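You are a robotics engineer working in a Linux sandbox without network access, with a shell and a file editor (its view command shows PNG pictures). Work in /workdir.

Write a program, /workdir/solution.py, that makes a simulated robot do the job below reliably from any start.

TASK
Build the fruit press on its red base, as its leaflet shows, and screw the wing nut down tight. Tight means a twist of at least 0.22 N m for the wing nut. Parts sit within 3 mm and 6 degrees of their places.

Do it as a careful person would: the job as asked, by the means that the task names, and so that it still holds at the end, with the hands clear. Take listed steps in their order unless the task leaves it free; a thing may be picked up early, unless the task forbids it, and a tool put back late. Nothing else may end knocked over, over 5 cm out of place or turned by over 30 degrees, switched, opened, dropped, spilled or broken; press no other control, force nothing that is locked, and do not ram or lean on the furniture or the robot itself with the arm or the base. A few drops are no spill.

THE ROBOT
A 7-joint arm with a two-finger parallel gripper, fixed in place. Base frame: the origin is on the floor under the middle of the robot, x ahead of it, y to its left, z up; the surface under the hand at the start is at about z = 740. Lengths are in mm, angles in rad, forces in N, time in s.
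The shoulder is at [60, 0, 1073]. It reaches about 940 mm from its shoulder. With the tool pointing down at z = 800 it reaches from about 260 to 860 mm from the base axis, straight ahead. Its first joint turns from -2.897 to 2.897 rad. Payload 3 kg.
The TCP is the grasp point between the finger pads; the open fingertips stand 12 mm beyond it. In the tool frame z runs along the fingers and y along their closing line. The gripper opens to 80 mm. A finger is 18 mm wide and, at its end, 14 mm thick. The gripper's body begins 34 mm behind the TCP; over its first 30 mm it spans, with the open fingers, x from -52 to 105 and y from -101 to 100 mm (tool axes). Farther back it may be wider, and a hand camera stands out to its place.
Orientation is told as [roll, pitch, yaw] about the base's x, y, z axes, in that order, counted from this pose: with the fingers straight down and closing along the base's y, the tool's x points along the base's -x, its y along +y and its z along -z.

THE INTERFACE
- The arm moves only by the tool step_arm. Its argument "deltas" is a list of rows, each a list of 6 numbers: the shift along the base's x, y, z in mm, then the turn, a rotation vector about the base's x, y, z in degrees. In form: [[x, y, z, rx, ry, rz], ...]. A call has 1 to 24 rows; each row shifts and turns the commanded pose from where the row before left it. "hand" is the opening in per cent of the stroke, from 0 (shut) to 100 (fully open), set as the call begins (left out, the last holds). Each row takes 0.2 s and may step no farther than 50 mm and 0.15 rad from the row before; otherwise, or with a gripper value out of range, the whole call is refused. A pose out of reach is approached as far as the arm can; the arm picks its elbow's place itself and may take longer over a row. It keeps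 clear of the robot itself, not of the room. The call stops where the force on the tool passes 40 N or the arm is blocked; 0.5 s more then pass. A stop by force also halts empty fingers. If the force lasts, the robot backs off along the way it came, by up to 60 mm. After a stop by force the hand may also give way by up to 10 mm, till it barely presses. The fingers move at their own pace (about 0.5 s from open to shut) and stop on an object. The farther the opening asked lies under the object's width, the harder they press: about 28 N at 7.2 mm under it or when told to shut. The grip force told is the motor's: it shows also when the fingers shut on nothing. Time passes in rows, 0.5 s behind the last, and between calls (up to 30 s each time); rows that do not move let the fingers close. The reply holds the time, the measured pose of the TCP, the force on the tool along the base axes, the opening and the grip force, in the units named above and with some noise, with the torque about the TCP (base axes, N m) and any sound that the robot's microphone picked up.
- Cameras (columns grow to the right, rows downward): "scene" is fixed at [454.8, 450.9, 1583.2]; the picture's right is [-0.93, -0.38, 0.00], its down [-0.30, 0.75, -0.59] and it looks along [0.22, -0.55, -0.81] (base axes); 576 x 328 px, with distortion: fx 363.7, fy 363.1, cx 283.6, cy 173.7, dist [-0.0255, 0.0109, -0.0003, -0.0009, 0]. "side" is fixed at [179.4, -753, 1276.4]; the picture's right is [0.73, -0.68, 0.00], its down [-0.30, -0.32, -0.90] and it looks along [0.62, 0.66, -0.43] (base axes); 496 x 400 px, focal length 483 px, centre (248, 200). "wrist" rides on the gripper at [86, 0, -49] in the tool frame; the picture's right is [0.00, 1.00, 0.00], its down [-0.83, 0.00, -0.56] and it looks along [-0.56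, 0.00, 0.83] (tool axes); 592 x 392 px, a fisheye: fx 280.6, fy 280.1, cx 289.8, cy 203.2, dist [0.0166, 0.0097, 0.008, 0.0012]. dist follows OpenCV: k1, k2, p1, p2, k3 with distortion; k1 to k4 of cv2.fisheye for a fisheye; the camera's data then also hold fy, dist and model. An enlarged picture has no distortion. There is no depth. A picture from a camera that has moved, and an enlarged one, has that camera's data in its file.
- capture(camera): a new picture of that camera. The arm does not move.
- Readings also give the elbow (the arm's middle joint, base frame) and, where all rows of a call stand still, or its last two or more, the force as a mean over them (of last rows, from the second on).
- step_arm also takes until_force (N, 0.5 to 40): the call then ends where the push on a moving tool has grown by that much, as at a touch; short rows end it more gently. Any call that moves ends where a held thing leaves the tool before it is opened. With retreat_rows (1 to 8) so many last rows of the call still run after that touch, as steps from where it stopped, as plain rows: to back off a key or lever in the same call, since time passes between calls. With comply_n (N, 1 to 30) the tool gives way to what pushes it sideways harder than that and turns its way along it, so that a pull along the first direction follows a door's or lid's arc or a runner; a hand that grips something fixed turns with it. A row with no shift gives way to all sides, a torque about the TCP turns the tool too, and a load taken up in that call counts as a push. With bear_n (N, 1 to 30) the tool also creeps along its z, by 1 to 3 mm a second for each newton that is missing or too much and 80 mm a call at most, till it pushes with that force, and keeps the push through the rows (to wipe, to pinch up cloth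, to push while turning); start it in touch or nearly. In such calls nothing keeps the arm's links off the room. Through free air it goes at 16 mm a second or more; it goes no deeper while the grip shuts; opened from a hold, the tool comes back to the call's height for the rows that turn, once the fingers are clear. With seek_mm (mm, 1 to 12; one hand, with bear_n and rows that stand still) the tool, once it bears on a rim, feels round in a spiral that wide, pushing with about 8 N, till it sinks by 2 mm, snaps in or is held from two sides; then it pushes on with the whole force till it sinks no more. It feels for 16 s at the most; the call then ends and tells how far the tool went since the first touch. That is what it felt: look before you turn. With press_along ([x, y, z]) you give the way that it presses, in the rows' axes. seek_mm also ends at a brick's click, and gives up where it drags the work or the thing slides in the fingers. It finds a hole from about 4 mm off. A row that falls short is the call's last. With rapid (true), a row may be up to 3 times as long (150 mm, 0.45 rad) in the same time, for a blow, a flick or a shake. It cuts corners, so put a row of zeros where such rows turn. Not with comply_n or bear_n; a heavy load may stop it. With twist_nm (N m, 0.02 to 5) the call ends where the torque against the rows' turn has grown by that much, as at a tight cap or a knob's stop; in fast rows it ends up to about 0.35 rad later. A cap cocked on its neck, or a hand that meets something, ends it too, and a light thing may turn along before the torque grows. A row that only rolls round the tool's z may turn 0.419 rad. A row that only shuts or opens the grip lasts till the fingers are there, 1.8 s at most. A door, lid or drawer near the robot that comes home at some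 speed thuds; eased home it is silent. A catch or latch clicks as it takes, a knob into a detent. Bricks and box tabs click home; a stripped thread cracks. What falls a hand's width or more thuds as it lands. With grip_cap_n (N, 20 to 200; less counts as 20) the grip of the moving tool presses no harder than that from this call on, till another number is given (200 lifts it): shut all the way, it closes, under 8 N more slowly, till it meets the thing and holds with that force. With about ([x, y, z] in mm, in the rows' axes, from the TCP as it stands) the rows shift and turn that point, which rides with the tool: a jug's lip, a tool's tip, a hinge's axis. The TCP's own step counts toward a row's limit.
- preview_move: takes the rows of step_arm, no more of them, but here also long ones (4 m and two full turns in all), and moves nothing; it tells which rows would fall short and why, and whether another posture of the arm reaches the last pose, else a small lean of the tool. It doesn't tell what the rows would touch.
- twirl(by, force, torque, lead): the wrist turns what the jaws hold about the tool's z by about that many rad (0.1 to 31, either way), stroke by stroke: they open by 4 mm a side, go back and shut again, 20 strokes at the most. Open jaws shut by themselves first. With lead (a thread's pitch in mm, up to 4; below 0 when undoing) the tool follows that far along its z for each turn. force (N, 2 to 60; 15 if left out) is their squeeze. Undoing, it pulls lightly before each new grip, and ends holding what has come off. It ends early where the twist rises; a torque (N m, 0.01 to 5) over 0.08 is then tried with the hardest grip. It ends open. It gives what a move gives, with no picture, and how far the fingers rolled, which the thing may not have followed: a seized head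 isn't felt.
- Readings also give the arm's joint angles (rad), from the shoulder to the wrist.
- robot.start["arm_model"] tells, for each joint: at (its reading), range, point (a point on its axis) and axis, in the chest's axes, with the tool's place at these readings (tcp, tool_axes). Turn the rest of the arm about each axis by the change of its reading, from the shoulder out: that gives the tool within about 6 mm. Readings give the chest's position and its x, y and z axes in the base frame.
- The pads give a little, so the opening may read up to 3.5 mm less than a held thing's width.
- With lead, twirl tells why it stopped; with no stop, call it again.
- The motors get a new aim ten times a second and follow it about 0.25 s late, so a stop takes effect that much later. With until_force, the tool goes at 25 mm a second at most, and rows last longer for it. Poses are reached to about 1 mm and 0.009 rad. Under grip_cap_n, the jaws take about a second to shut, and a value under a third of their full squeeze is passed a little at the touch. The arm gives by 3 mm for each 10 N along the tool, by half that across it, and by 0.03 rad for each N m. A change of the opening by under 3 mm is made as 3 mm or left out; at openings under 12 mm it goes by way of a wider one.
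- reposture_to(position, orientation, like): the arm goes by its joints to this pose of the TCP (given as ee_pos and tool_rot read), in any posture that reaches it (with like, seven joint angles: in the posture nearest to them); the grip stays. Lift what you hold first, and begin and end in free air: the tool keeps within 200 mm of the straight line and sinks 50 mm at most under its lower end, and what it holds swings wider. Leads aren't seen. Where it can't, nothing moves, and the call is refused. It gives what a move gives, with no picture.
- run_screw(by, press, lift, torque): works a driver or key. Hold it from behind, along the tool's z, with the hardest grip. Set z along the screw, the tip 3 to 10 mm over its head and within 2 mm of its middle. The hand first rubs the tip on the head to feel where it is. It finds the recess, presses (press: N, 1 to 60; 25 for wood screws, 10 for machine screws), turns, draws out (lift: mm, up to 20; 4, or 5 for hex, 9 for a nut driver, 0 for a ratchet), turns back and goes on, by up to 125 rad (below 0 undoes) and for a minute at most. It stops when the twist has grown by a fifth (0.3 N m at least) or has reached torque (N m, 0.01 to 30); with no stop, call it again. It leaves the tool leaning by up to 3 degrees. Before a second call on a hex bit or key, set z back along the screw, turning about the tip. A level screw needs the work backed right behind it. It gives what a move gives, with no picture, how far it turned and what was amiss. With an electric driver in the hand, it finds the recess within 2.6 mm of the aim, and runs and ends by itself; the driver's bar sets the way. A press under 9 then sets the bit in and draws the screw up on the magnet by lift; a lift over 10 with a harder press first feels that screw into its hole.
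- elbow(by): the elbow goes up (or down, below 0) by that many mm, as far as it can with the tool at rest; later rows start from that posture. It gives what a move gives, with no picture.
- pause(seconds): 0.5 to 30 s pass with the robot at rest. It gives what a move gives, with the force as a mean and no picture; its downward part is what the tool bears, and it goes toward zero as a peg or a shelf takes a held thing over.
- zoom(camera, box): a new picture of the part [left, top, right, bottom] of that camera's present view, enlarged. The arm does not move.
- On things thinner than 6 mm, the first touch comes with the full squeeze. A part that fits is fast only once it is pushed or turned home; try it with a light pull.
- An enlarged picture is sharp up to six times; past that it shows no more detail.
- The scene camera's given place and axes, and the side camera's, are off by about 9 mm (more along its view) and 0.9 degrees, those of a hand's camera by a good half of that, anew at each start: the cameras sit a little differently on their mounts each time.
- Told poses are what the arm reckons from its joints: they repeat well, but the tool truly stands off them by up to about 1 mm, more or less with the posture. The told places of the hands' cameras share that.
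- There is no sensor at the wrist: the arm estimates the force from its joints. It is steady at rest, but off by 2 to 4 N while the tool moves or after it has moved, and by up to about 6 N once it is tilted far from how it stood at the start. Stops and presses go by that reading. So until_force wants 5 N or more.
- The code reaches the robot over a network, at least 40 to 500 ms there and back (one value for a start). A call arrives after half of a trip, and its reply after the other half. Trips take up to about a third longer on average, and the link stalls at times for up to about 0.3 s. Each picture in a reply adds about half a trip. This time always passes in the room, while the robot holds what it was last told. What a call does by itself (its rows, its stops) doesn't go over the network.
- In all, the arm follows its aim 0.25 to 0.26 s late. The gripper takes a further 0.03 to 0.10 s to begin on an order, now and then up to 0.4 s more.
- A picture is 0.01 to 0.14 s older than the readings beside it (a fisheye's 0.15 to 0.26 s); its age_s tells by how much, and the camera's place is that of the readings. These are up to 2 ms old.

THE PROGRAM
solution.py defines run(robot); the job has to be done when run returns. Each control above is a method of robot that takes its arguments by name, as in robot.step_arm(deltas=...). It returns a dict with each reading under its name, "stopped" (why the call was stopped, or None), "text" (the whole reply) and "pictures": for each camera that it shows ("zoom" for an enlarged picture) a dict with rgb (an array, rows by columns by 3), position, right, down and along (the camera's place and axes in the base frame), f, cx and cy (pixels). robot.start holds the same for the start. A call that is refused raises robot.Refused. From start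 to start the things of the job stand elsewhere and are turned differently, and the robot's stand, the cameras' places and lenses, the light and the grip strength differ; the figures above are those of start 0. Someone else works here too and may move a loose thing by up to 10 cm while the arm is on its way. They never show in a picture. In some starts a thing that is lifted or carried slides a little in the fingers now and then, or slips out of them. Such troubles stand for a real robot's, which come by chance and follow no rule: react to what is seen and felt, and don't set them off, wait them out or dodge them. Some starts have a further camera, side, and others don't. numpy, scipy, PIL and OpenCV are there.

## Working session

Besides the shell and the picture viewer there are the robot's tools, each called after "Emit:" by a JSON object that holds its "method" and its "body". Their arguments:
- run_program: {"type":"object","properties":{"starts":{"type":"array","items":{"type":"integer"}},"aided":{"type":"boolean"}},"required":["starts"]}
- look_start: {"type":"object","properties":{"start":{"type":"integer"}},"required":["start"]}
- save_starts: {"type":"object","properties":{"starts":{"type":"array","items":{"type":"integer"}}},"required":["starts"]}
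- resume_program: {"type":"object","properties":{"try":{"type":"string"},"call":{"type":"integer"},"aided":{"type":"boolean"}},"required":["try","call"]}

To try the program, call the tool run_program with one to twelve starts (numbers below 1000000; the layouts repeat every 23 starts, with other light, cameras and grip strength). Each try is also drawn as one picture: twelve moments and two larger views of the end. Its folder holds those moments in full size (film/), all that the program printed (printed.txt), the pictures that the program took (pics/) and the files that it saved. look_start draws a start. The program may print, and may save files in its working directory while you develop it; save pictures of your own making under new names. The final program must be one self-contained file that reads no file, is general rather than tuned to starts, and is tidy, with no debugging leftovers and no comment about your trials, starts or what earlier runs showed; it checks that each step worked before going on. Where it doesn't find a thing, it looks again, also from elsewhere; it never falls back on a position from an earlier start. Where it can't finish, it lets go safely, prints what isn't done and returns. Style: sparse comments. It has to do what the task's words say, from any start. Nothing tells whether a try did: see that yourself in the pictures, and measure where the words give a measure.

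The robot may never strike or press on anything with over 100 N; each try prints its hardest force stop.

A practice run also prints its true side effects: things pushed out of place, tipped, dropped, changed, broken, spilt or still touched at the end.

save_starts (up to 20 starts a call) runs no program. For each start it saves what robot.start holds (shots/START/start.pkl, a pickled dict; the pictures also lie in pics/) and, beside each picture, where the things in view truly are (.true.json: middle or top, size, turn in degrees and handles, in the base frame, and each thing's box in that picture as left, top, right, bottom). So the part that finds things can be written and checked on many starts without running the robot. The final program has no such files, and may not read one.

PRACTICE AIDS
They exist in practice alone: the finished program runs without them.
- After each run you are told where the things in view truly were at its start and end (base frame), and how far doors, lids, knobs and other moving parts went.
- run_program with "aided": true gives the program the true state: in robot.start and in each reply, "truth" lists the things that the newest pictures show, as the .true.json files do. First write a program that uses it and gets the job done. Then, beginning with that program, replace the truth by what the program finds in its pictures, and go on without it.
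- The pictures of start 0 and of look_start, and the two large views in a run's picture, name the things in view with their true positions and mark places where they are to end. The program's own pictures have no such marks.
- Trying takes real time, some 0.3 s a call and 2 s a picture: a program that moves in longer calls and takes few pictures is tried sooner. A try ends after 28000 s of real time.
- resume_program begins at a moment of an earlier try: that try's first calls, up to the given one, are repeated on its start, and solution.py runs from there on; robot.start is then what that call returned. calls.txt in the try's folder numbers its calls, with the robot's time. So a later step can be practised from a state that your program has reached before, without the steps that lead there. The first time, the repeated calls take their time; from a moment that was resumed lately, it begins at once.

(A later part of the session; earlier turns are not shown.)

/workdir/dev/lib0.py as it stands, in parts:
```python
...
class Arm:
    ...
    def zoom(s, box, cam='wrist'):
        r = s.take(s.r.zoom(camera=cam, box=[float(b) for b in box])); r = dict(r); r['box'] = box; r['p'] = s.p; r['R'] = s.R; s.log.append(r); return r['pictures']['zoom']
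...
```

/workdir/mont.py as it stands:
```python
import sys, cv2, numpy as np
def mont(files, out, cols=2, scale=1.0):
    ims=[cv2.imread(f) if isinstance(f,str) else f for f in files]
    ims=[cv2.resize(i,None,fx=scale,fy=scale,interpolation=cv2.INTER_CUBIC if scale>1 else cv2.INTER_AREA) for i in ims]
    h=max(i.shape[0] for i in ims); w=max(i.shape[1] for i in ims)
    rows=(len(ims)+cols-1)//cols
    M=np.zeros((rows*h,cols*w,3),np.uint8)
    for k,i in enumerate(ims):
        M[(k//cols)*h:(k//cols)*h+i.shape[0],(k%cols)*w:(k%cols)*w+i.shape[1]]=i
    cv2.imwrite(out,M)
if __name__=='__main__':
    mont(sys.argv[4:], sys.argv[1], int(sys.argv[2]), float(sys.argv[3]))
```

```bash
cd /workdir; d=$(ls -d runs/* | tail -1); echo $d; ls $d $d/pics; cat $d/printed.txt
```

```text
runs/003_start1
runs/003_start1:
calls.txt
film
film.png
log.pkl
pics
printed.txt
solution.py

runs/003_start1/pics:
000_scene.json
000_scene.png
000_side.json
000_side.png
000_wrist.json
000_wrist.png
031_wrist.json
031_wrist.png
032_zoom.json
032_zoom.png
033_zoom.json
033_zoom.png
034_zoom.json
034_zoom.png
036_wrist.json
036_wrist.png
037_zoom.json
037_zoom.png
040_wrist.json
040_wrist.png
041_zoom.json
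041_zoom.png
go [ 500 -120 1000] err [-0.7  0.6  0.1] [-0.002  0.     0.   ] F [-0.4, -1.0, -0.8] t 1.3
go [ 500 -120 1000] err [0.7 0.1 0. ] [ 0.    -0.002  0.   ] F [-0.7, 0.1, -0.7] t 2.5
go [ 500 -120 1000] err [-0.1 -0.6 -0.1] [ 0.    -0.002  0.   ] F [0.4, 1.2, -0.8] t 3.6
[500.0, -120.5, 999.9] [0.0, -0.002, 0.0] 4.8
[500.0, -120.5, 999.9] [0.0, -0.002, 0.0] 5.9
[500.0, -120.5, 999.9] [0.0, -0.002, 0.0] 7.1
[500.0, -120.5, 999.9] [0.0, -0.002, 0.0] 8.2
[500.0, -120.5, 999.9] [0.0, -0.002, 0.0] 9.3
[500.0, -120.5, 999.9] [0.0, -0.002, 0.0] 10.4
[500.7, -119.9, 1000.0] [0.0, -0.002, 0.0] 11.6
[501.4, -120.8, 999.7] [0.0, -0.002, 0.0] 12.7
[501.4, -120.8, 999.7] [0.0, -0.002, 0.0] 13.8
[501.4, -120.8, 999.7] [0.0, -0.002, 0.0] 15.0
[501.4, -120.8, 999.7] [0.0, -0.002, 0.0] 16.1
[501.4, -120.8, 999.7] [0.0, -0.002, 0.0] 17.2
[501.4, -120.8, 999.7] [0.0, -0.002, 0.0] 18.3
[501.4, -120.8, 999.7] [0.0, -0.002, 0.0] 19.4
[500.4, -120.7, 999.9] [0.0, -0.002, 0.0] 20.6
[500.5, -120.6, 999.9] [0.0, -0.002, 0.0] 21.7
[500.5, -120.6, 999.9] [0.0, -0.002, 0.0] 22.8
[499.8, -119.6, 999.8] [0.0, -0.002, 0.0] 23.9
[499.8, -119.6, 999.8] [0.0, -0.002, 0.0] 25.0
[499.8, -119.6, 999.8] [0.0, -0.002, 0.0] 26.1
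[499.8, -119.6, 999.8] [0.0, -0.002, 0.0] 27.3
[500.0, -118.6, 999.8] [0.0, -0.002, 0.0] 28.4
taken
dict_keys(['stopped', 'text', 'taken', 'pictures'])
2.79 times; it has an f, cx and cy of its own
{'position': array([ 414.4, -118.9, 1048.7]), 'right': array([-4.e-04,  1.e+00, -6.e-04]), 'down': array([8.264e-01, 6.000e-04, 5.631e-01]), 'along': array([ 5.631e-01, -3.000e-04, -8.264e-01]), 'f': 782.2, 'cx': 295.1, 'cy': 294.9, 'age_s': 0.201}
0.49 times; it has an f, cx and cy of its own
{'position': array([ 414.4, -118.9, 1048.7]), 'right': array([-3.e-04,  1.e+00, -6.e-04]), 'down': array([8.264e-01, 6.000e-04, 5.630e-01]), 'along': array([ 5.630e-01, -3.000e-04, -8.264e-01]), 'f': 138.0, 'cx': 295.8, 'cy': 295.8, 'age_s': 0.227}
3.85 times; it has an f, cx and cy of its own
{'position': array([ 414.4, -118.9, 1048.7]), 'right': array([-3.e-04,  1.e+00, -6.e-04]), 'down': array([8.264e-01, 6.000e-04, 5.631e-01]), 'along': array([ 5.631e-01, -3.000e-04, -8.264e-01]), 'f': 1081.7, 'cx': 961.5, 'cy': 864.4, 'age_s': 0.23}
go [ 540 -120  940] err [ 0.4 -0.6  0.7] [ 0.002  0.006 -0.   ] F [1.1, -0.2, 0.5] t 32.1
go [ 450 -120  850] err [-0.7  0.7 -0.5] [ 0.002  0.002 -0.   ] F [1.6, -0.5, -0.3] t 35.0
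```

```bash
cd /workdir; P=runs/003_start1/pics; python3 mont.py pics/m1.png 2 1.3 $P/031_wrist.png $P/032_zoom.png $P/036_wrist.png $P/037_zoom.png $P/040_wrist.png $P/041_zoom.png; python3 -c "
import cv2,glob
for f in sorted(glob.glob('$P/*zoom.png')): print(f, cv2.imread(f).shape)"
```

```text
runs/003_start1/pics/032_zoom.png (592, 592, 3)
runs/003_start1/pics/033_zoom.png (592, 592, 3)
runs/003_start1/pics/034_zoom.png (592, 592, 3)
runs/003_start1/pics/037_zoom.png (592, 592, 3)
runs/003_start1/pics/041_zoom.png (592, 592, 3)
```

View /workdir/pics/m1.png

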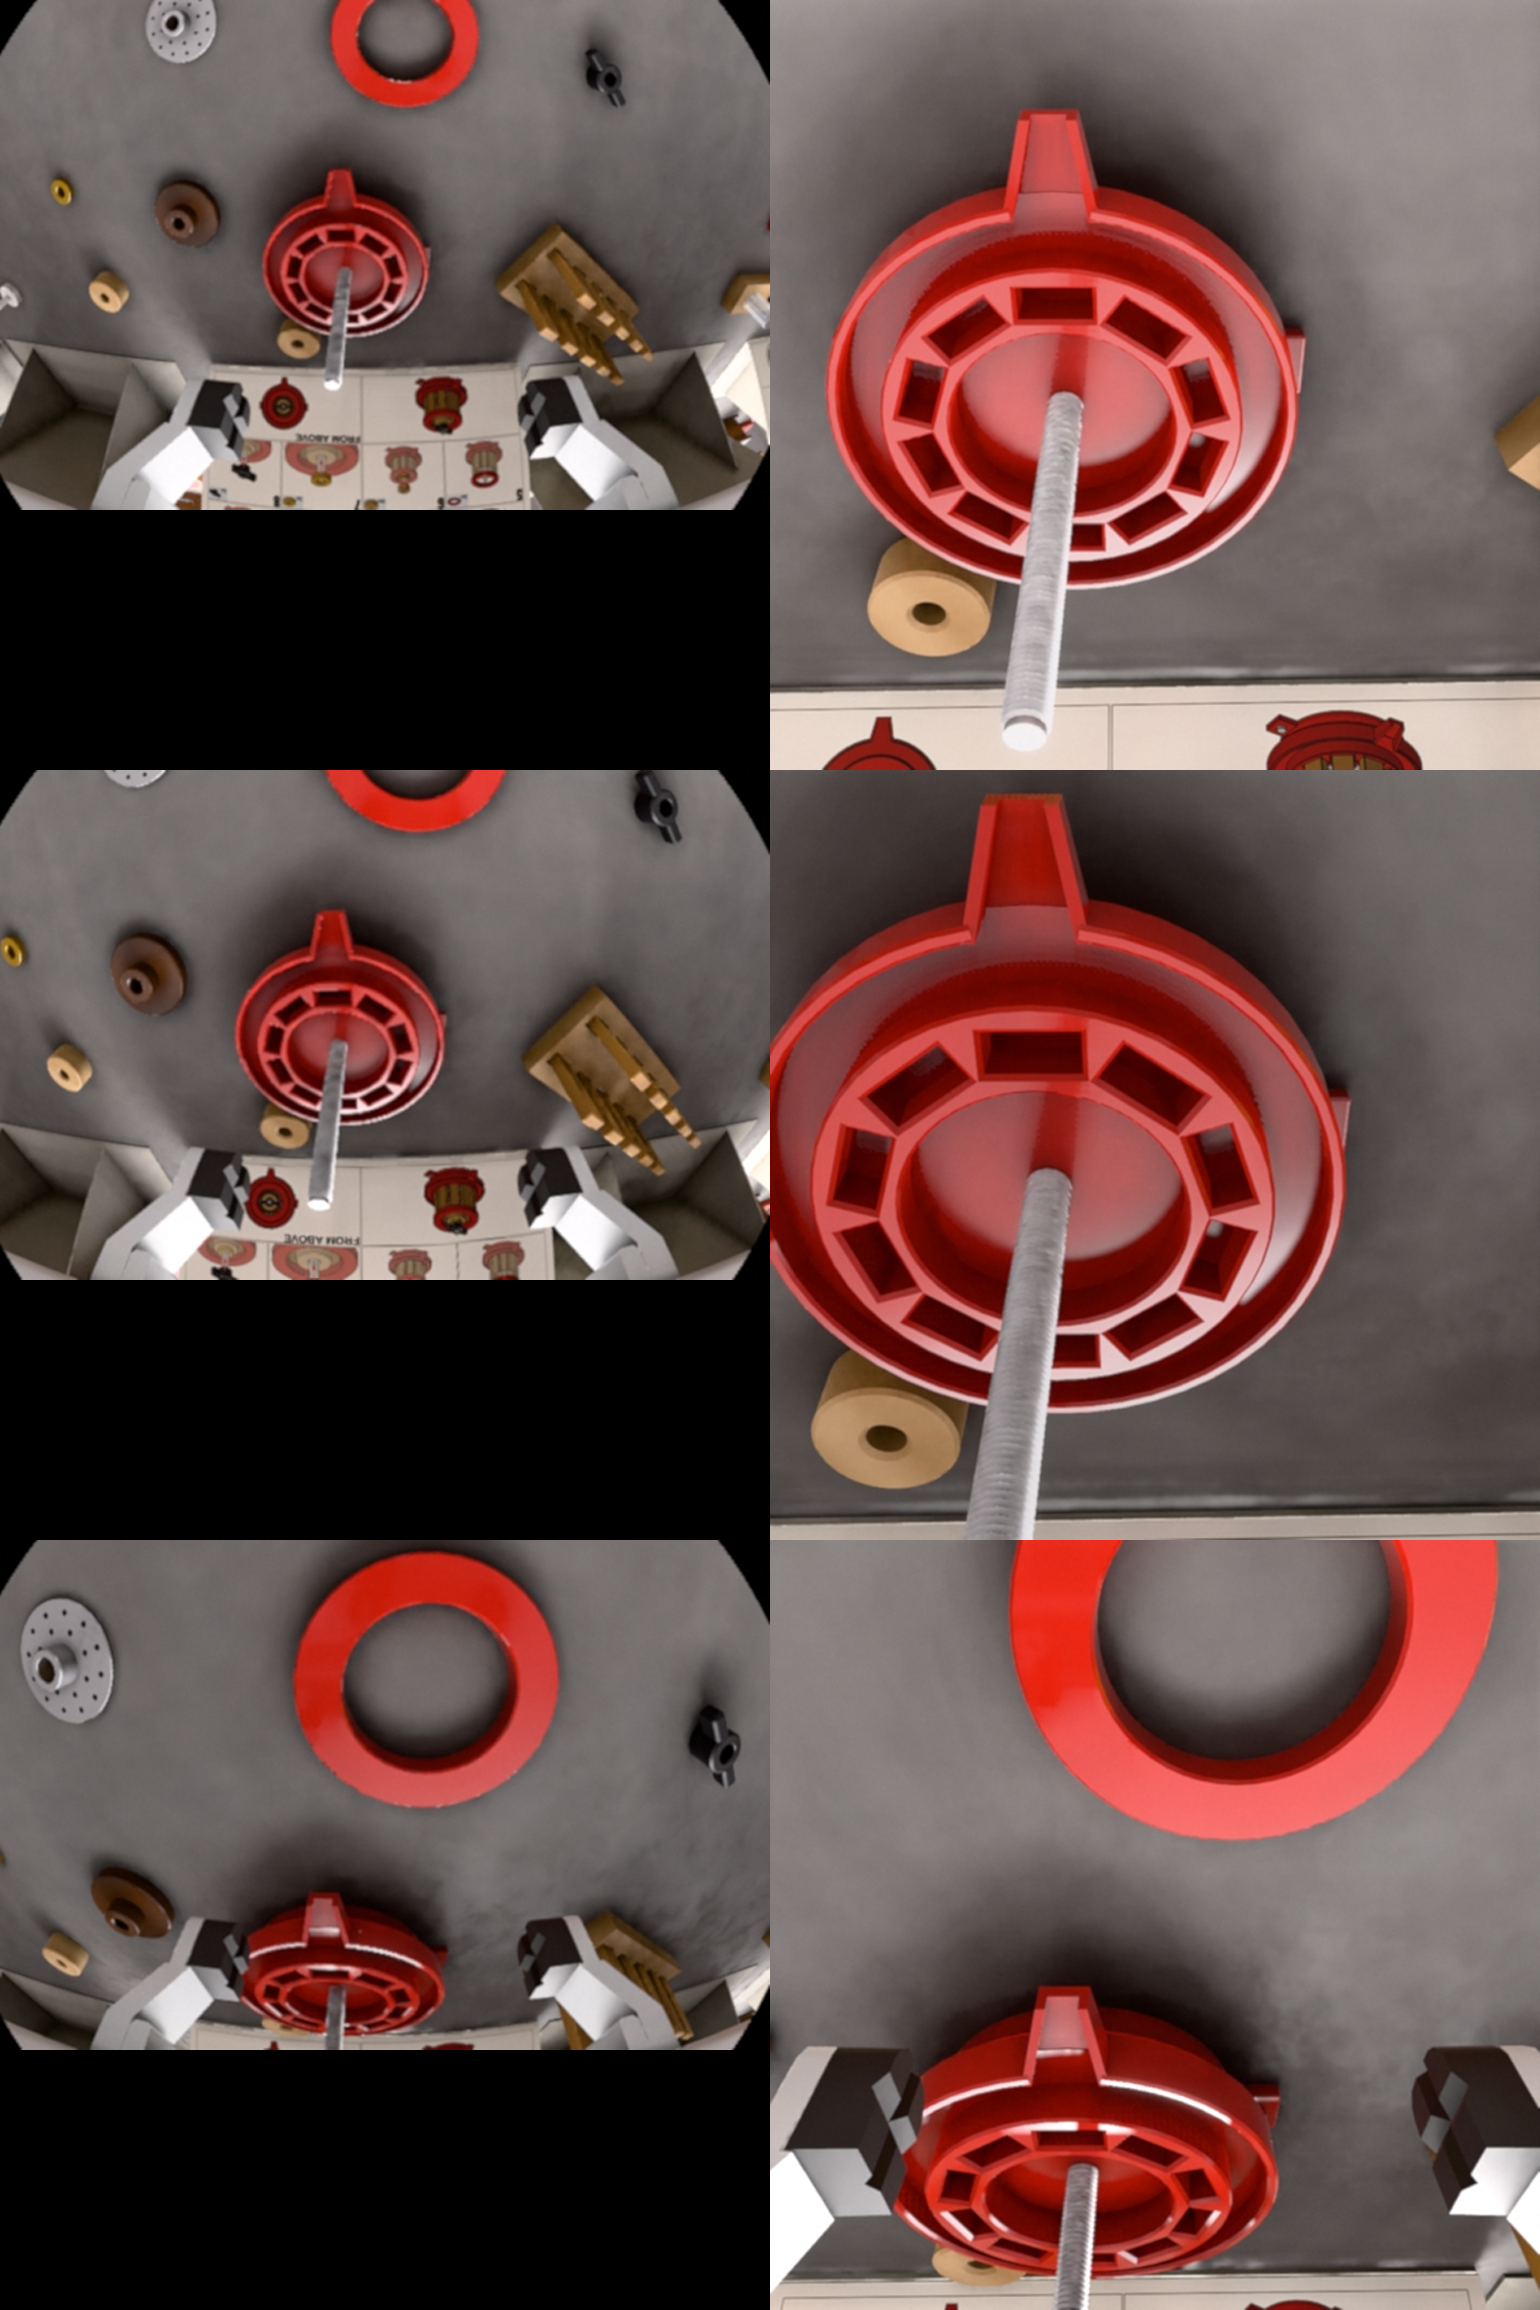

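```bash
cd /workdir; cat > dev/lib0.py <<'EOF'
import numpy as np, pickle, cv2
from scipy.spatial.transform import Rotation as Rot
R0 = np.diag([-1., 1., -1.])
CAM = np.array([86., 0, -49]); ALONG = np.array([-.5626, 0, .8267])
def rot_of(rpy): return Rot.from_euler('xyz', rpy).as_matrix() @ R0
def down(yaw, pitch=0., roll=0.):
    return (Rot.from_euler('z', yaw) * Rot.from_euler('y', pitch) * Rot.from_euler('x', roll)).as_matrix() @ R0
def project(pic, P):
    R = np.array([pic['right'], pic['down'], pic['along']])
    q = (np.asarray(P, float) - pic['position']) @ R.T
    if pic.get('model') == 'fisheye':
        r = np.hypot(q[..., 0], q[..., 1]) + 1e-9; t = np.arctan2(r, q[..., 2]); k = pic['dist']
        s = t * (1 + k[0]*t**2 + k[1]*t**4 + k[2]*t**6 + k[3]*t**8) / r
    else: s = 1 / q[..., 2]
    return np.stack([pic['f']*s*q[..., 0] + pic['cx'], pic.get('fy', pic['f'])*s*q[..., 1] + pic['cy']], -1)
class Arm:
    def __init__(s, robot):
        s.r = robot; s.take(robot.start); s.log = []; s.cp = s.p.copy(); s.cR = s.R.copy()
        s.lens = {k: v for k, v in robot.start['pictures']['wrist'].items() if k != 'rgb'} if 'wrist' in robot.start['pictures'] else dict(f=280.6, fy=280.1, cx=289.8, cy=203.2, dist=[0.0166, 0.0097, 0.008, 0.0012], model='fisheye')
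    def take(s, r):
        s.last = r
        if 'ee_pos' in r:
            s.p = np.array(r['ee_pos']); s.R = rot_of(r['tool_rot']); s.state = r
        return r
    def go(s, p, R=None, step=45., wait=0, **kw):
        R = s.cR if R is None else R
        d = np.array(p, float) - s.cp
        w = Rot.from_matrix(R @ s.cR.T).as_rotvec()
        n = int(max(1, np.ceil(np.linalg.norm(d) / step), np.ceil(np.linalg.norm(w) / .14)))
        rows = [list(d / n) + list(np.degrees(w) / n)] * n + [[0.]*6]*wait
        s.cp, s.cR = np.array(p, float), R
        while rows:
            r = s.take(s.r.step_arm(deltas=rows[:24], **kw)); rows = rows[24:]
            if r['stopped']: print('STOP', r['stopped']); s.cp, s.cR = s.p.copy(), s.R.copy(); break
        print('go', np.round(p, 1), 'err', np.round(s.p - p, 2), np.round(Rot.from_matrix(s.R @ R.T).as_rotvec(), 4), 'F', r['contact_force'], 'op', r['opening'], r['finger_force'], 't', r['clock'])
        return r
    def cap(s, cam='wrist', tag=''):
        r = dict(s.take(s.r.capture(camera=cam))); r.update(p=s.p, R=s.R, tag=tag, opening=s.state['opening']); s.log.append(r); return r['pictures'][cam]
    def zoom(s, box, cam='wrist', tag=''):
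        r = dict(s.take(s.r.zoom(camera=cam, box=[float(b) for b in box]))); r.update(box=box, p=s.p, R=s.R, tag=tag, opening=s.state['opening']); s.log.append(r); return r['pictures']['zoom']
    def cam(s):
        c = dict(s.lens); c.update(position=s.p + s.R @ CAM, right=s.R[:, 1], along=s.R @ ALONG); c['down'] = np.cross(c['along'], c['right']); return c
    def zoom_at(s, P, rad, tag=''):
        c = s.cam(); u = project(c, P); h = c['f'] * np.arctan(rad / np.linalg.norm(P - c['position'])) * .9
        return s.zoom([max(0, u[0]-h), max(0, u[1]-h), min(592, u[0]+h), min(392, u[1]+h)], tag=tag)
    def look(s, P, dist, R, off=0.):
        a = R @ Rot.from_euler('y', off).apply(ALONG)
        return s.go(np.array(P) - a * dist - R @ CAM, R, wait=1)
    def save(s, name): pickle.dump(s.log, open(name, 'wb'))
EOF
python3 - <<'EOF'
import sys; sys.path.insert(0,'/workdir/dev')
from lib0 import *
L=pickle.load(open('/workdir/runs/003_start1/log.pkl','rb'))
def ray(p,u,v):
    R=np.array([p['right'],p['down'],p['along']]); d=np.array([(u-p['cx'])/p['f'],(v-p['cy'])/p['f'],1])@R; return p['position'],d/np.linalg.norm(d)
def tri(rs):
    A=sum(np.eye(3)-np.outer(d,d) for o,d in rs); b=sum((np.eye(3)-np.outer(d,d))@o for o,d in rs); return np.linalg.solve(A,b)
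z=[l['pictures']['zoom'] for l in L if 'zoom' in l['pictures']]
print(tri([ray(z[0],(1066-770)/1.3,403/1.3),ray(z[3],(1049-770)/1.3,(1183-770)/1.3),ray(z[4],(1083-770)/1.3,(2170-1540)/1.3)]))
o,d=ray(z[0],(1024-770)/1.3,736/1.3)
for x in (590,600,610,620): print(o+d*(x-o[0])/d[0])
w=L[0]['pictures']['wrist']
for P in ([430,90,760],[440,70,760],[450,80,760]): print(project(w,P), 607/1.3, 78/1.3)
EOF
```

```text
[ 608.93531293 -147.79212097  774.63075339]
[ 590.         -145.26329132  918.29150436]
[ 600.         -146.7646177   910.86505244]
[ 610.         -148.26594409  903.43860052]
[ 620.         -149.76727047  896.01214861]
[476.61452271  69.80695147] 466.9230769230769 60.0
[460.92309249  75.53934982] 466.9230769230769 60.0
[466.47050998  85.34653934] 466.9230769230769 60.0
```

```bash
cd /workdir; cat dev/lib0.py > solution.py; cat >> solution.py <<'EOF'
def run(robot):
    a = Arm(robot)
    B = np.array([609,-148,790.])
    for yaw,pitch in [(0,0),(0,.5),(1.2,0),(-1.2,0),(1.2,.4),(-1.2,.4),(-2.2,0),(2.0,0)]:
        a.look(B+[0,0,10], 270, down(yaw,pitch), 0)
        a.zoom_at(B+[0,0,25], 105, 'base')
        a.zoom_at(B, 62, 'base')
        a.zoom_at(np.array([609,-148,900.]), 22, 'tip')
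    a.cap(tag='base')
    a.go([500,-200,1000], down(0))
    for name,P,rad in [('strainer',[379,-283,748],42),('plate',[558,-309,753],45),('collar',[518,-473,744],22),('block',[655,-457,752],35),('hoop',[407,-99,746],65),('nut',[448,69,752],38)]:
        P=np.array(P,float)
        for yaw,pitch in [(0,0),(0,-.4),(1.3 if name!='nut' else -1.3,.3)]:
            a.go(a.cp*[1,1,0]+[0,0,970])
            R=down(yaw,pitch)
            T=P-(R@ALONG)*190-R@CAM
            a.go(T*[1,1,0]+[0,0,970],R)
            a.look(P,190,R)
            a.zoom_at(P,rad,name)
    a.go(a.cp*[1,1,0]+[0,0,1000])
    P=np.array([663,111,800.])
    for yaw,pitch in [(-.61,0),(-.61,.5),(.96,0),(-2.18,0)]:
        a.look(P,260,down(yaw,pitch))
        a.zoom_at(P,110,'rack')
        a.zoom_at(np.array([644,124,810.]),45,'rack')
    a.go([450,0,1000],down(0))
    for h in (100,50,12,0):
        a.go(a.cp,hand=h,wait=5)
        a.zoom_at(a.p,50,'fingers')
    a.save('log.pkl')
EOF
```

```text
(no output)
```

Emit:
{"method": "run_program", "body": {"starts": [1]}}

```text
start 1: the program crashed; ended at 118 s after 86 calls; force stops 2, the hardest at 40 N; side effects: none; picture: runs/004_start1/film.png
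truly, at the start (base frame, mm): oak stave middle [688.0, 187.0, 788.0], turned 145.0 degrees; oak stave middle [666.0, 156.0, 788.0], turned 145.0 degrees; oak stave middle [644.0, 124.0, 788.0], turned 145.0 degrees; oak stave middle [622.0, 93.0, 788.0], turned 145.0 degrees; oak stave middle [600.0, 62.0, 788.0], turned 145.0 degrees; oak stave middle [726.0, 160.0, 788.0], turned 145.0 degrees; oak stave middle [704.0, 129.0, 788.0], turned 145.0 degrees; oak stave middle [682.0, 98.0, 788.0], turned 145.0 degrees; oak stave middle [660.0, 67.0, 788.0], turned 145.0 degrees; oak stave middle [638.0, 36.0, 788.0], turned 145.0 degrees; strainer plate middle [379.0, -283.0, 748.0], turned -81.0 degrees; pressing plate middle [558.0, -309.0, 753.0], turned -76.0 degrees; pressing block middle [655.0, -457.0, 752.0], turned -127.0 degrees; pressing block middle [717.0, -210.0, 752.0], turned -154.0 degrees; thrust collar middle [518.0, -473.0, 744.0], turned -103.0 degrees; top hoop middle [407.0, -99.0, 746.0], turned 172.0 degrees
truly, at the end (base frame, mm): oak stave middle [688.0, 187.0, 788.0], turned 145.0 degrees; oak stave middle [666.0, 156.0, 788.0], turned 145.0 degrees; oak stave middle [644.0, 124.0, 788.0], turned 145.0 degrees; oak stave middle [622.0, 93.0, 788.0], turned 145.0 degrees; oak stave middle [600.0, 62.0, 788.0], turned 145.0 degrees; oak stave middle [726.0, 160.0, 788.0], turned 145.0 degrees; oak stave middle [704.0, 129.0, 788.0], turned 145.0 degrees; oak stave middle [682.0, 98.0, 788.0], turned 145.0 degrees; oak stave middle [660.0, 67.0, 788.0], turned 145.0 degrees; oak stave middle [638.0, 36.0, 788.0], turned 145.0 degrees; strainer plate middle [379.0, -283.0, 748.0], turned -81.0 degrees; pressing plate middle [558.0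, -309.0, 753.0], turned -76.0 degrees; pressing block middle [655.0, -457.0, 752.0], turned -127.0 degrees; pressing block middle [684.0, -300.0, 752.0], turned -157.0 degrees; thrust collar middle [518.0, -473.0, 744.0], turned -103.0 degrees; top hoop middle [407.0, -99.0, 746.0], turned 172.0 degrees
] op 80.0 0.0 t 99.3
go [ 634.1 -457.   860.1] err [109.29 210.2    0.93] [ 0.5504 -0.0841 -3.0682] F [0.5, 0.9, -0.4] op 80.0 0.1 t 101.0
go [ 634.1 -457.   970. ] err [108.99 210.3    1.6 ] [ 0.5504 -0.0841 -3.0682] F [0.3, 0.5, -1.2] op 80.0 0.0 t 103.2
go [ 593.7 -457.   970. ] err [108.93 210.5    1.3 ] [ 1.7057 -0.0838 -2.6083] F [0.8, 0.0, -0.5] op 80.0 0.2 t 104.7
STOP stopped in row 4: the force on the tool passed its limit at 40 N (the readings are from after the stop); the commanded pose is now the measured one
go [ 593.7 -457.   843.4] err [109.73 209.9    1.89] [ 1.7    -0.082  -2.6141] F [-0.5, 0.4, 1.9] op 80.0 0.0 t 106.5
go [ 703.4 -247.1  970. ] err [0.4 0.2 0.9] [-0.0022 -0.0001 -0.001 ] F [0.1, -1.4, -0.6] op 80.0 0.2 t 108.7
go [ 658.2 -445.5  970. ] err [ 35.8  156.06   0.  ] [-0.359  -0.2028  1.4204] F [0.1, 0.1, -0.1] op 80.0 0.1 t 110.7
go [ 658.2 -445.5  861.4] err [ 36.3  156.26  -0.32] [-0.3582 -0.2045  1.4213] F [-0.4, 1.0, -0.2] op 80.0 0.0 t 112.4
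go [ 658.2 -445.5  970. ] err [ 35.8  156.46   0.2 ] [-0.3565 -0.2056  1.4213] F [-0.1, 1.8, 0.1] op 80.0 0.0 t 114.6
go [386.1 -99.  970. ] err [ 3.0529e+02 -1.8710e+02  2.0000e-01] [-0.9261  0.1453  2.5838] F [0.4, -0.2, -0.6] op 80.0 0.1 t 115.7
go [386.1 -99.  854.1] err [ 3.0519e+02 -1.8710e+02  3.0000e-02] [-0.9261  0.1453  2.5838] F [1.7, -0.1, -0.5] op 80.0 0.1 t 117.4
Traceback (most recent call last):
  File "solution.py", line 68, in run
    a.zoom_at(P,rad,name)
    ~~~~~~~~~^^^^^^^^^^^^
  File "solution.py", line 45, in zoom_at
    return s.zoom([max(0, u[0]-h), max(0, u[1]-h), min(592, u[0]+h), min(392, u[1]+h)], tag=tag)
           ~~~~~~^^^^^^^^^^^^^^^^^^^^^^^^^^^^^^^^^^^^^^^^^^^^^^^^^^^^^^^^^^^^^^^^^^^^^^^^^^^^^^^
  File "solution.py", line 40, in zoom
    r = dict(s.take(s.r.zoom(camera=cam, box=[float(b) for b in box]))); r.update(box=box, p=s.p, R=s.R, tag=tag, opening=s.state['opening']); s.log.append(r); return r['pictures']['zoom']
                    ~~~~~~~~^^^^^^^^^^^^^^^^^^^^^^^^^^^^^^^^^^^^^^^^^
Refused: 506.66059769373237 is not a number from 0 to 392
```

```bash
cd /workdir; d=$(ls -d runs/* | tail -1); echo $d; ls $d/pics | grep png | tr '\n' ' '
```

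```text
runs/004_start1
000_scene.png 000_side.png 000_wrist.png 002_zoom.png 003_zoom.png 004_zoom.png 007_zoom.png 008_zoom.png 009_zoom.png 011_zoom.png 013_zoom.png 014_zoom.png 017_zoom.png 018_zoom.png 019_zoom.png 022_zoom.png 023_zoom.png 024_zoom.png 027_zoom.png 028_zoom.png 029_zoom.png 031_zoom.png 032_zoom.png 034_zoom.png 036_zoom.png 037_zoom.png 038_zoom.png 040_wrist.png 046_zoom.png 051_zoom.png 056_zoom.png 061_zoom.png 066_zoom.png 071_zoom.png 076_zoom.png 081_zoom.png 086_zoom.png 091_zoom.png 096_zoom.png 101_zoom.png 
```

View /workdir/runs/004_start1/film.png

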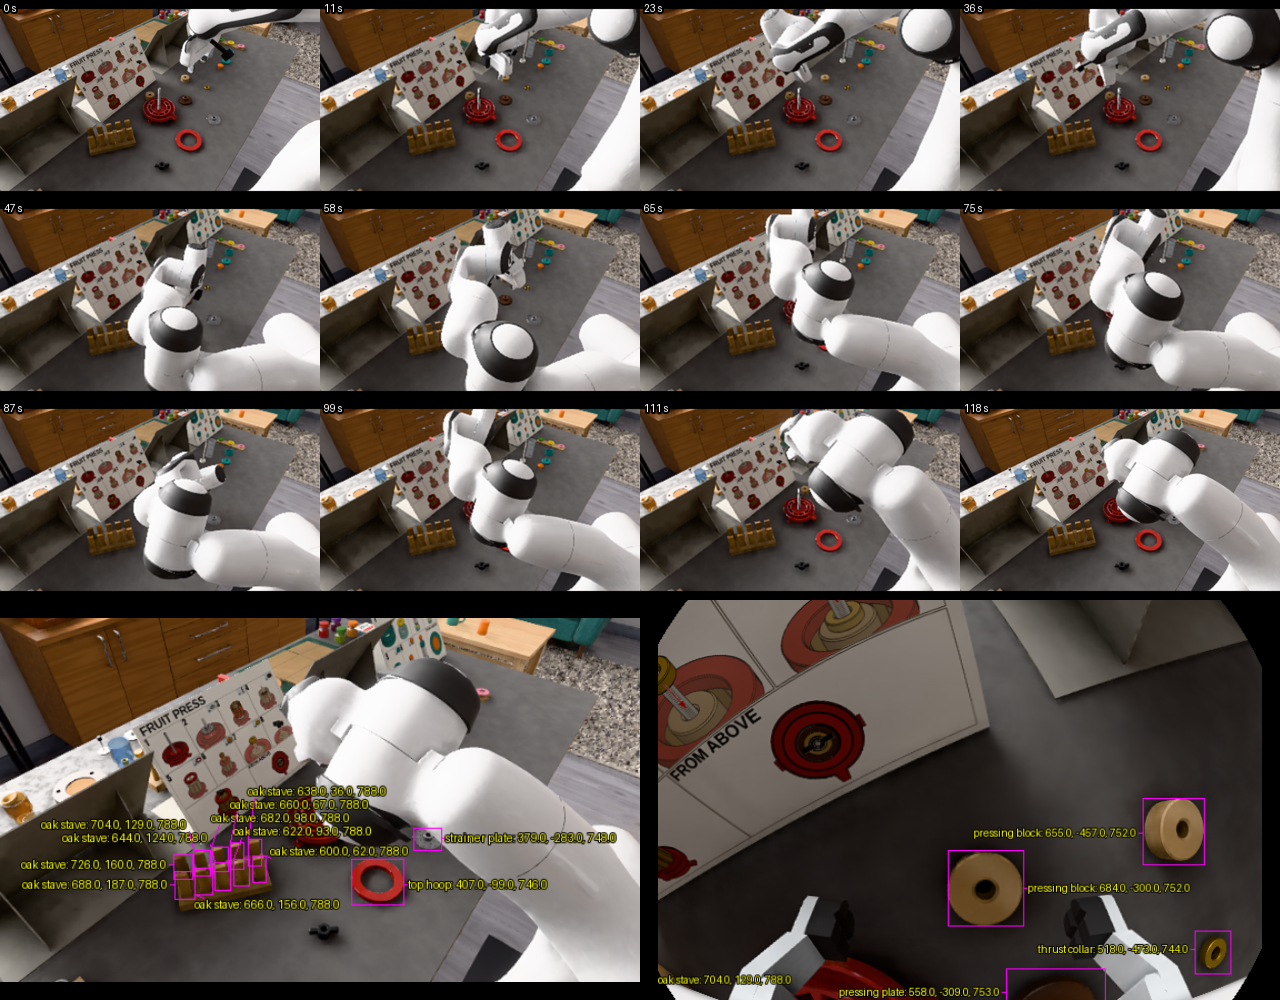

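```bash
cd /workdir; P=runs/004_start1/pics; python3 mont.py pics/m1.png 3 0.9 $P/00{2,3,4,7,8,9}_zoom.png $P/0{11,13,14}_zoom.png
```

```text
(no output)
```

View /workdir/pics/m1.png

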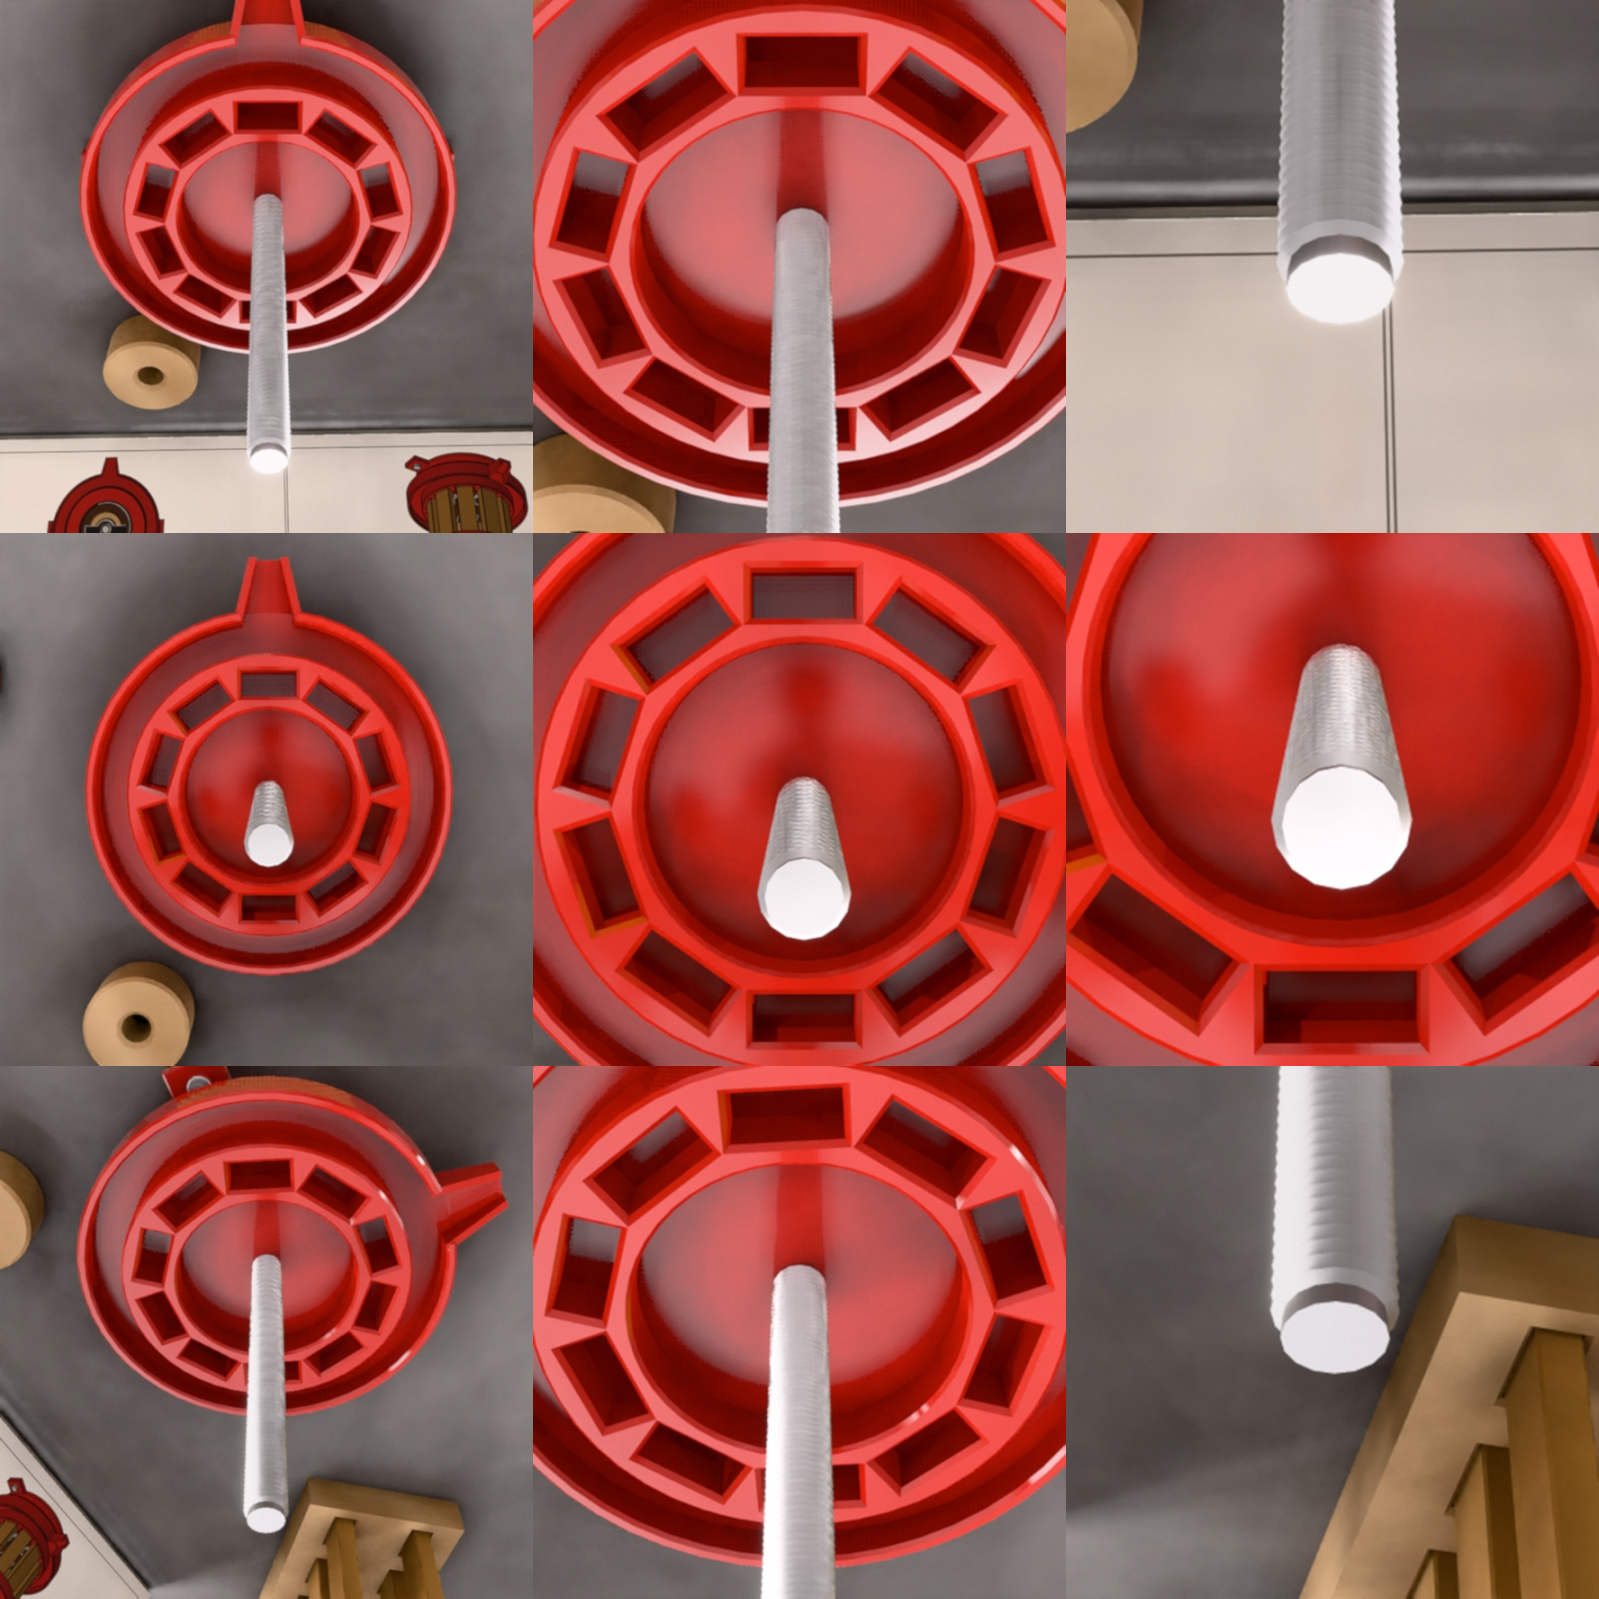

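```bash
cd /workdir; python3 - <<'EOF'
s=open('dev/lib0.py').read()
a=s.index("    def go("); b=s.index("    def cap(")
s=s[:a]+'''    def go(s, p=None, ang=None, step=45., wait=0, **kw):
        p = s.cp if p is None else np.array(p, float)
        ang = s.ca if ang is None else np.array((list(np.atleast_1d(ang)) + [0, 0])[:3], float)
        n = int(max(1, np.ceil(np.linalg.norm(p - s.cp) / step), np.ceil(np.linalg.norm(ang - s.ca) / .13)))
        Rs = [down(*(s.ca + (ang - s.ca) * i / n)) for i in range(n + 1)]
        rows = [list((p - s.cp) / n) + list(np.degrees(Rot.from_matrix(b @ a.T).as_rotvec())) for a, b in zip(Rs, Rs[1:])] + [[0.]*6]*wait
        s.cp, s.ca = p, ang
        while rows:
            r = s.take(s.r.step_arm(deltas=rows[:24], **kw)); rows = rows[24:]
            extra = r['text'].split('clock')[0]
            if extra: print('   NOTE', extra.strip())
            if r['stopped'] or 'short' in extra:
                print('STOP', r['stopped']); s.sync(); break
        print('go', np.round(p, 1), np.round(ang,2), 'err', np.round(s.p - p, 2), np.round(Rot.from_matrix(s.R @ down(*ang).T).as_rotvec(), 4), 'F', r['contact_force'], 'op', r['opening'], r['finger_force'], 't', r['clock'])
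        return r
    def sync(s):
        q = s.state['joint angles']; e = s.state['tool_rot']; az = np.arctan2(s.p[1], s.p[0]-60) - q[6]
        s.cp = s.p.copy(); s.ca = np.array([az + (e[2] - az + np.pi) % (2*np.pi) - np.pi, e[1], e[0]])
'''+s[b:]
s=s.replace("s.cp = s.p.copy(); s.cR = s.R.copy()","s.sync()")
s=s.replace('''    def look(s, P, dist, R, off=0.):
        a = R @ Rot.from_euler('y', off).apply(ALONG)
        return s.go(np.array(P) - a * dist - R @ CAM, R, wait=1)''','''    def look(s, P, dist, ang, off=0.):
        R = down(*ang); a = R @ Rot.from_euler('y', off).apply(ALONG)
        return s.go(np.array(P) - a * dist - R @ CAM, ang, wait=1)''')
open('dev/lib0.py','w').write(s)
EOF
cat dev/lib0.py > solution.py; cat >> solution.py <<'EOF'
def run(robot):
    a = Arm(robot)
    try: main(a)
    finally: a.save('log.pkl')
def main(a):
    a.go([500,-200,1000], 0)
    for name,P,rad in [('strainer',[379,-283,748],42),('plate',[558,-309,753],45),('collar',[518,-473,744],22),('block',[655,-457,752],35),('hoop',[407,-99,746],65),('nut',[448,69,752],38)]:
        P=np.array(P,float)
        for ang in [(0,0),(0,-.4),(-1.3,.4)]:
            a.go(a.cp*[1,1,0]+[0,0,970])
            R=down(*ang)
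            T=P-(R@ALONG)*190-R@CAM
            a.go(T*[1,1,0]+[0,0,970],ang)
            a.look(P,190,ang)
            a.zoom_at(P,rad,name)
    a.go(a.cp*[1,1,0]+[0,0,1000])
    P=np.array([663,111,800.])
    for ang in [(-.61,0),(-.61,.5),(.96,0),(.96,.5)]:
        a.look(P,260,ang)
        a.zoom_at(P,110,'rack')
        a.zoom_at(np.array([644,124,810.]),45,'rack')
    a.go([450,0,1000],0)
    for h in (100,50,12,0):
        a.go(a.cp,hand=h,wait=5)
        a.zoom_at(a.p,50,'fingers')
    print(a.r.preview_move(deltas=[[500,0,-200,0,0,0]])['text'])
    a.go([500,0,1000],0)
    print(a.go([500,0,1000],-2.6)['text'])
    a.go([500,0,1000],0)
    print(a.go([400,0,1400],0)['text'])
EOF
```

```text
(no output)
```

Emit:
{"method": "run_program", "body": {"starts": [1]}}

```text
start 1: the program ran to its end; ended at 165 s after 100 calls; force stops 0; side effects: none; picture: runs/005_start1/film.png
truly, at the start (base frame, mm): oak stave middle [688.0, 187.0, 788.0], turned 145.0 degrees; oak stave middle [666.0, 156.0, 788.0], turned 145.0 degrees; oak stave middle [644.0, 124.0, 788.0], turned 145.0 degrees; oak stave middle [622.0, 93.0, 788.0], turned 145.0 degrees; oak stave middle [600.0, 62.0, 788.0], turned 145.0 degrees; oak stave middle [726.0, 160.0, 788.0], turned 145.0 degrees; oak stave middle [704.0, 129.0, 788.0], turned 145.0 degrees; oak stave middle [682.0, 98.0, 788.0], turned 145.0 degrees; oak stave middle [660.0, 67.0, 788.0], turned 145.0 degrees; oak stave middle [638.0, 36.0, 788.0], turned 145.0 degrees; strainer plate middle [379.0, -283.0, 748.0], turned -81.0 degrees; pressing plate middle [558.0, -309.0, 753.0], turned -76.0 degrees; pressing block middle [655.0, -457.0, 752.0], turned -127.0 degrees; pressing block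 middle [717.0, -210.0, 752.0], turned -154.0 degrees; thrust collar middle [518.0, -473.0, 744.0], turned -103.0 degrees; top hoop middle [407.0, -99.0, 746.0], turned 172.0 degrees
truly, at the end (base frame, mm): oak stave middle [688.0, 187.0, 788.0], turned 145.0 degrees; oak stave middle [666.0, 156.0, 788.0], turned 145.0 degrees; oak stave middle [644.0, 124.0, 788.0], turned 145.0 degrees; oak stave middle [622.0, 93.0, 788.0], turned 145.0 degrees; oak stave middle [600.0, 62.0, 788.0], turned 145.0 degrees; oak stave middle [726.0, 160.0, 788.0], turned 145.0 degrees; oak stave middle [704.0, 129.0, 788.0], turned 145.0 degrees; oak stave middle [682.0, 98.0, 788.0], turned 145.0 degrees; oak stave middle [660.0, 67.0, 788.0], turned 145.0 degrees; oak stave middle [638.0, 36.0, 788.0], turned 145.0 degrees; strainer plate middle [379.0, -283.0, 748.0], turned -81.0 degrees; pressing plate middle [558.0, -309.0, 753.0], turned -76.0 degrees; pressing block middle [655.0, -457.0, 752.0], turned -127.0 degrees; pressing block middle [717.0, -210.0, 752.0], turned -154.0 degrees; thrust collar middle [518.0, -473.0, 744.0], turned -103.0 degrees; top hoop middle [407.0, -99.0, 746.0], turned 172.0 degrees
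1 t 126.7
go [628.4  61.6 965.9] [0.96 0.   0.  ] err [ 13.57   9.08 129.56] [-0.136   0.0339  0.2737] F [0.7, 2.3, -1.0] op 80.0 0.0 t 131.7
go [678.3 132.8 974.5] [0.96 0.5  0.  ] err [ 13.81   8.46 129.37] [-0.0519  0.1527  0.2665] F [0.4, 1.9, 0.0] op 80.0 0.1 t 134.9
go [ 450.    0. 1000.] [0. 0. 0.] err [ 13.3   8.6 128.8] [-0.0461  0.1293  0.2744] F [1.5, 2.0, -2.4] op 80.0 0.0 t 138.8
go [ 450.    0. 1000.] [0. 0. 0.] err [ 13.4   8.1 129.1] [-0.0461  0.1293  0.2744] F [1.3, 1.2, -0.8] op 80.0 0.0 t 140.9
go [ 450.    0. 1000.] [0. 0. 0.] err [ 13.4   8.1 129.1] [-0.0461  0.1293  0.2744] F [1.4, 1.2, -0.8] op 40.0 0.0 t 143.9
go [ 450.    0. 1000.] [0. 0. 0.] err [ 13.4   8.1 129.1] [-0.0461  0.1293  0.2744] F [1.3, 1.2, -0.8] op 10.0 0.1 t 146.8
go [ 450.    0. 1000.] [0. 0. 0.] err [ 13.4   8.1 129.1] [-0.0461  0.1293  0.2744] F [1.3, 1.2, -0.8] op 0.0 18.4 t 149.7
would fall short: row 1 (row 1: the arm is stretched; short by 144.0 mm and 0.0 rad; no clear posture reaches the last pose from here)
go [ 500.    0. 1000.] [0. 0. 0.] err [ 13.9   8.5 129.3] [-0.0443  0.1316  0.2733] F [0.4, 1.0, 0.1] op 0.0 17.8 t 152.0
go [ 500.    0. 1000.] [-2.6  0.   0. ] err [ 13.5   8.8 129.1] [ 0.1094 -0.0896  0.2735] F [-0.4, -0.8, -1.1] op 0.0 18.2 t 157.1
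clock: 157.1
ee_pos: [513.5, 8.8, 1129.1]
tool_rot: [-0.029, 0.138, -2.328]
contact_force: [-0.4, -0.8, -1.1]
wrist_torque: [0.07, -0.14, 0.01]
opening: 0.0
finger_force: 18.2
joint angles: [-0.597, -0.419, 0.504, 2.313, 0.358, 1.166, 2.066]
elbow: [30.0, 68.0, 1391.1]
joints allow a turn about the tool's z of: [0.0, -6.283]
chest position: [-0.1, -0.0, 1072.9]
chest axes: [[1.0, 0.0, 0.0], [0.0, 1.0, 0.0], [0.0, 0.0, 1.0]]
go [ 500.    0. 1000.] [0. 0. 0.] err [ 13.6   8.4 129.8] [-0.048   0.1281  0.2756] F [1.2, 1.4, -1.4] op 0.0 18.4 t 162.0
go [ 400.    0. 1400.] [0. 0. 0.] err [ 18.3   8.1 112.8] [-0.046   0.1283  0.2754] F [0.7, 0.5, -1.6] op 0.0 18.0 t 165.1
clock: 165.1
ee_pos: [418.3, 8.1, 1512.8]
tool_rot: [-0.028, 0.133, 0.274]
contact_force: [0.7, 0.5, -1.6]
wrist_torque: [0.04, -0.05, 0.09]
opening: 0.0
finger_force: 18.0
joint angles: [-0.147, 0.188, 0.365, 0.443, -0.215, 2.642, -0.243]
elbow: [197.9, 9.0, 1368.8]
out of reach, approached as far as the arm can: row 10 (row 10: the arm is stretched; short by 17.0 mm and 0.0 rad)
joints allow a turn about the tool's z of: [2.269, -3.491]
chest position: [0.1, -0.0, 1072.9]
chest axes: [[1.0, 0.0, -0.0002], [0.0, 1.0, 0.0], [0.0002, 0.0, 1.0]]
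```

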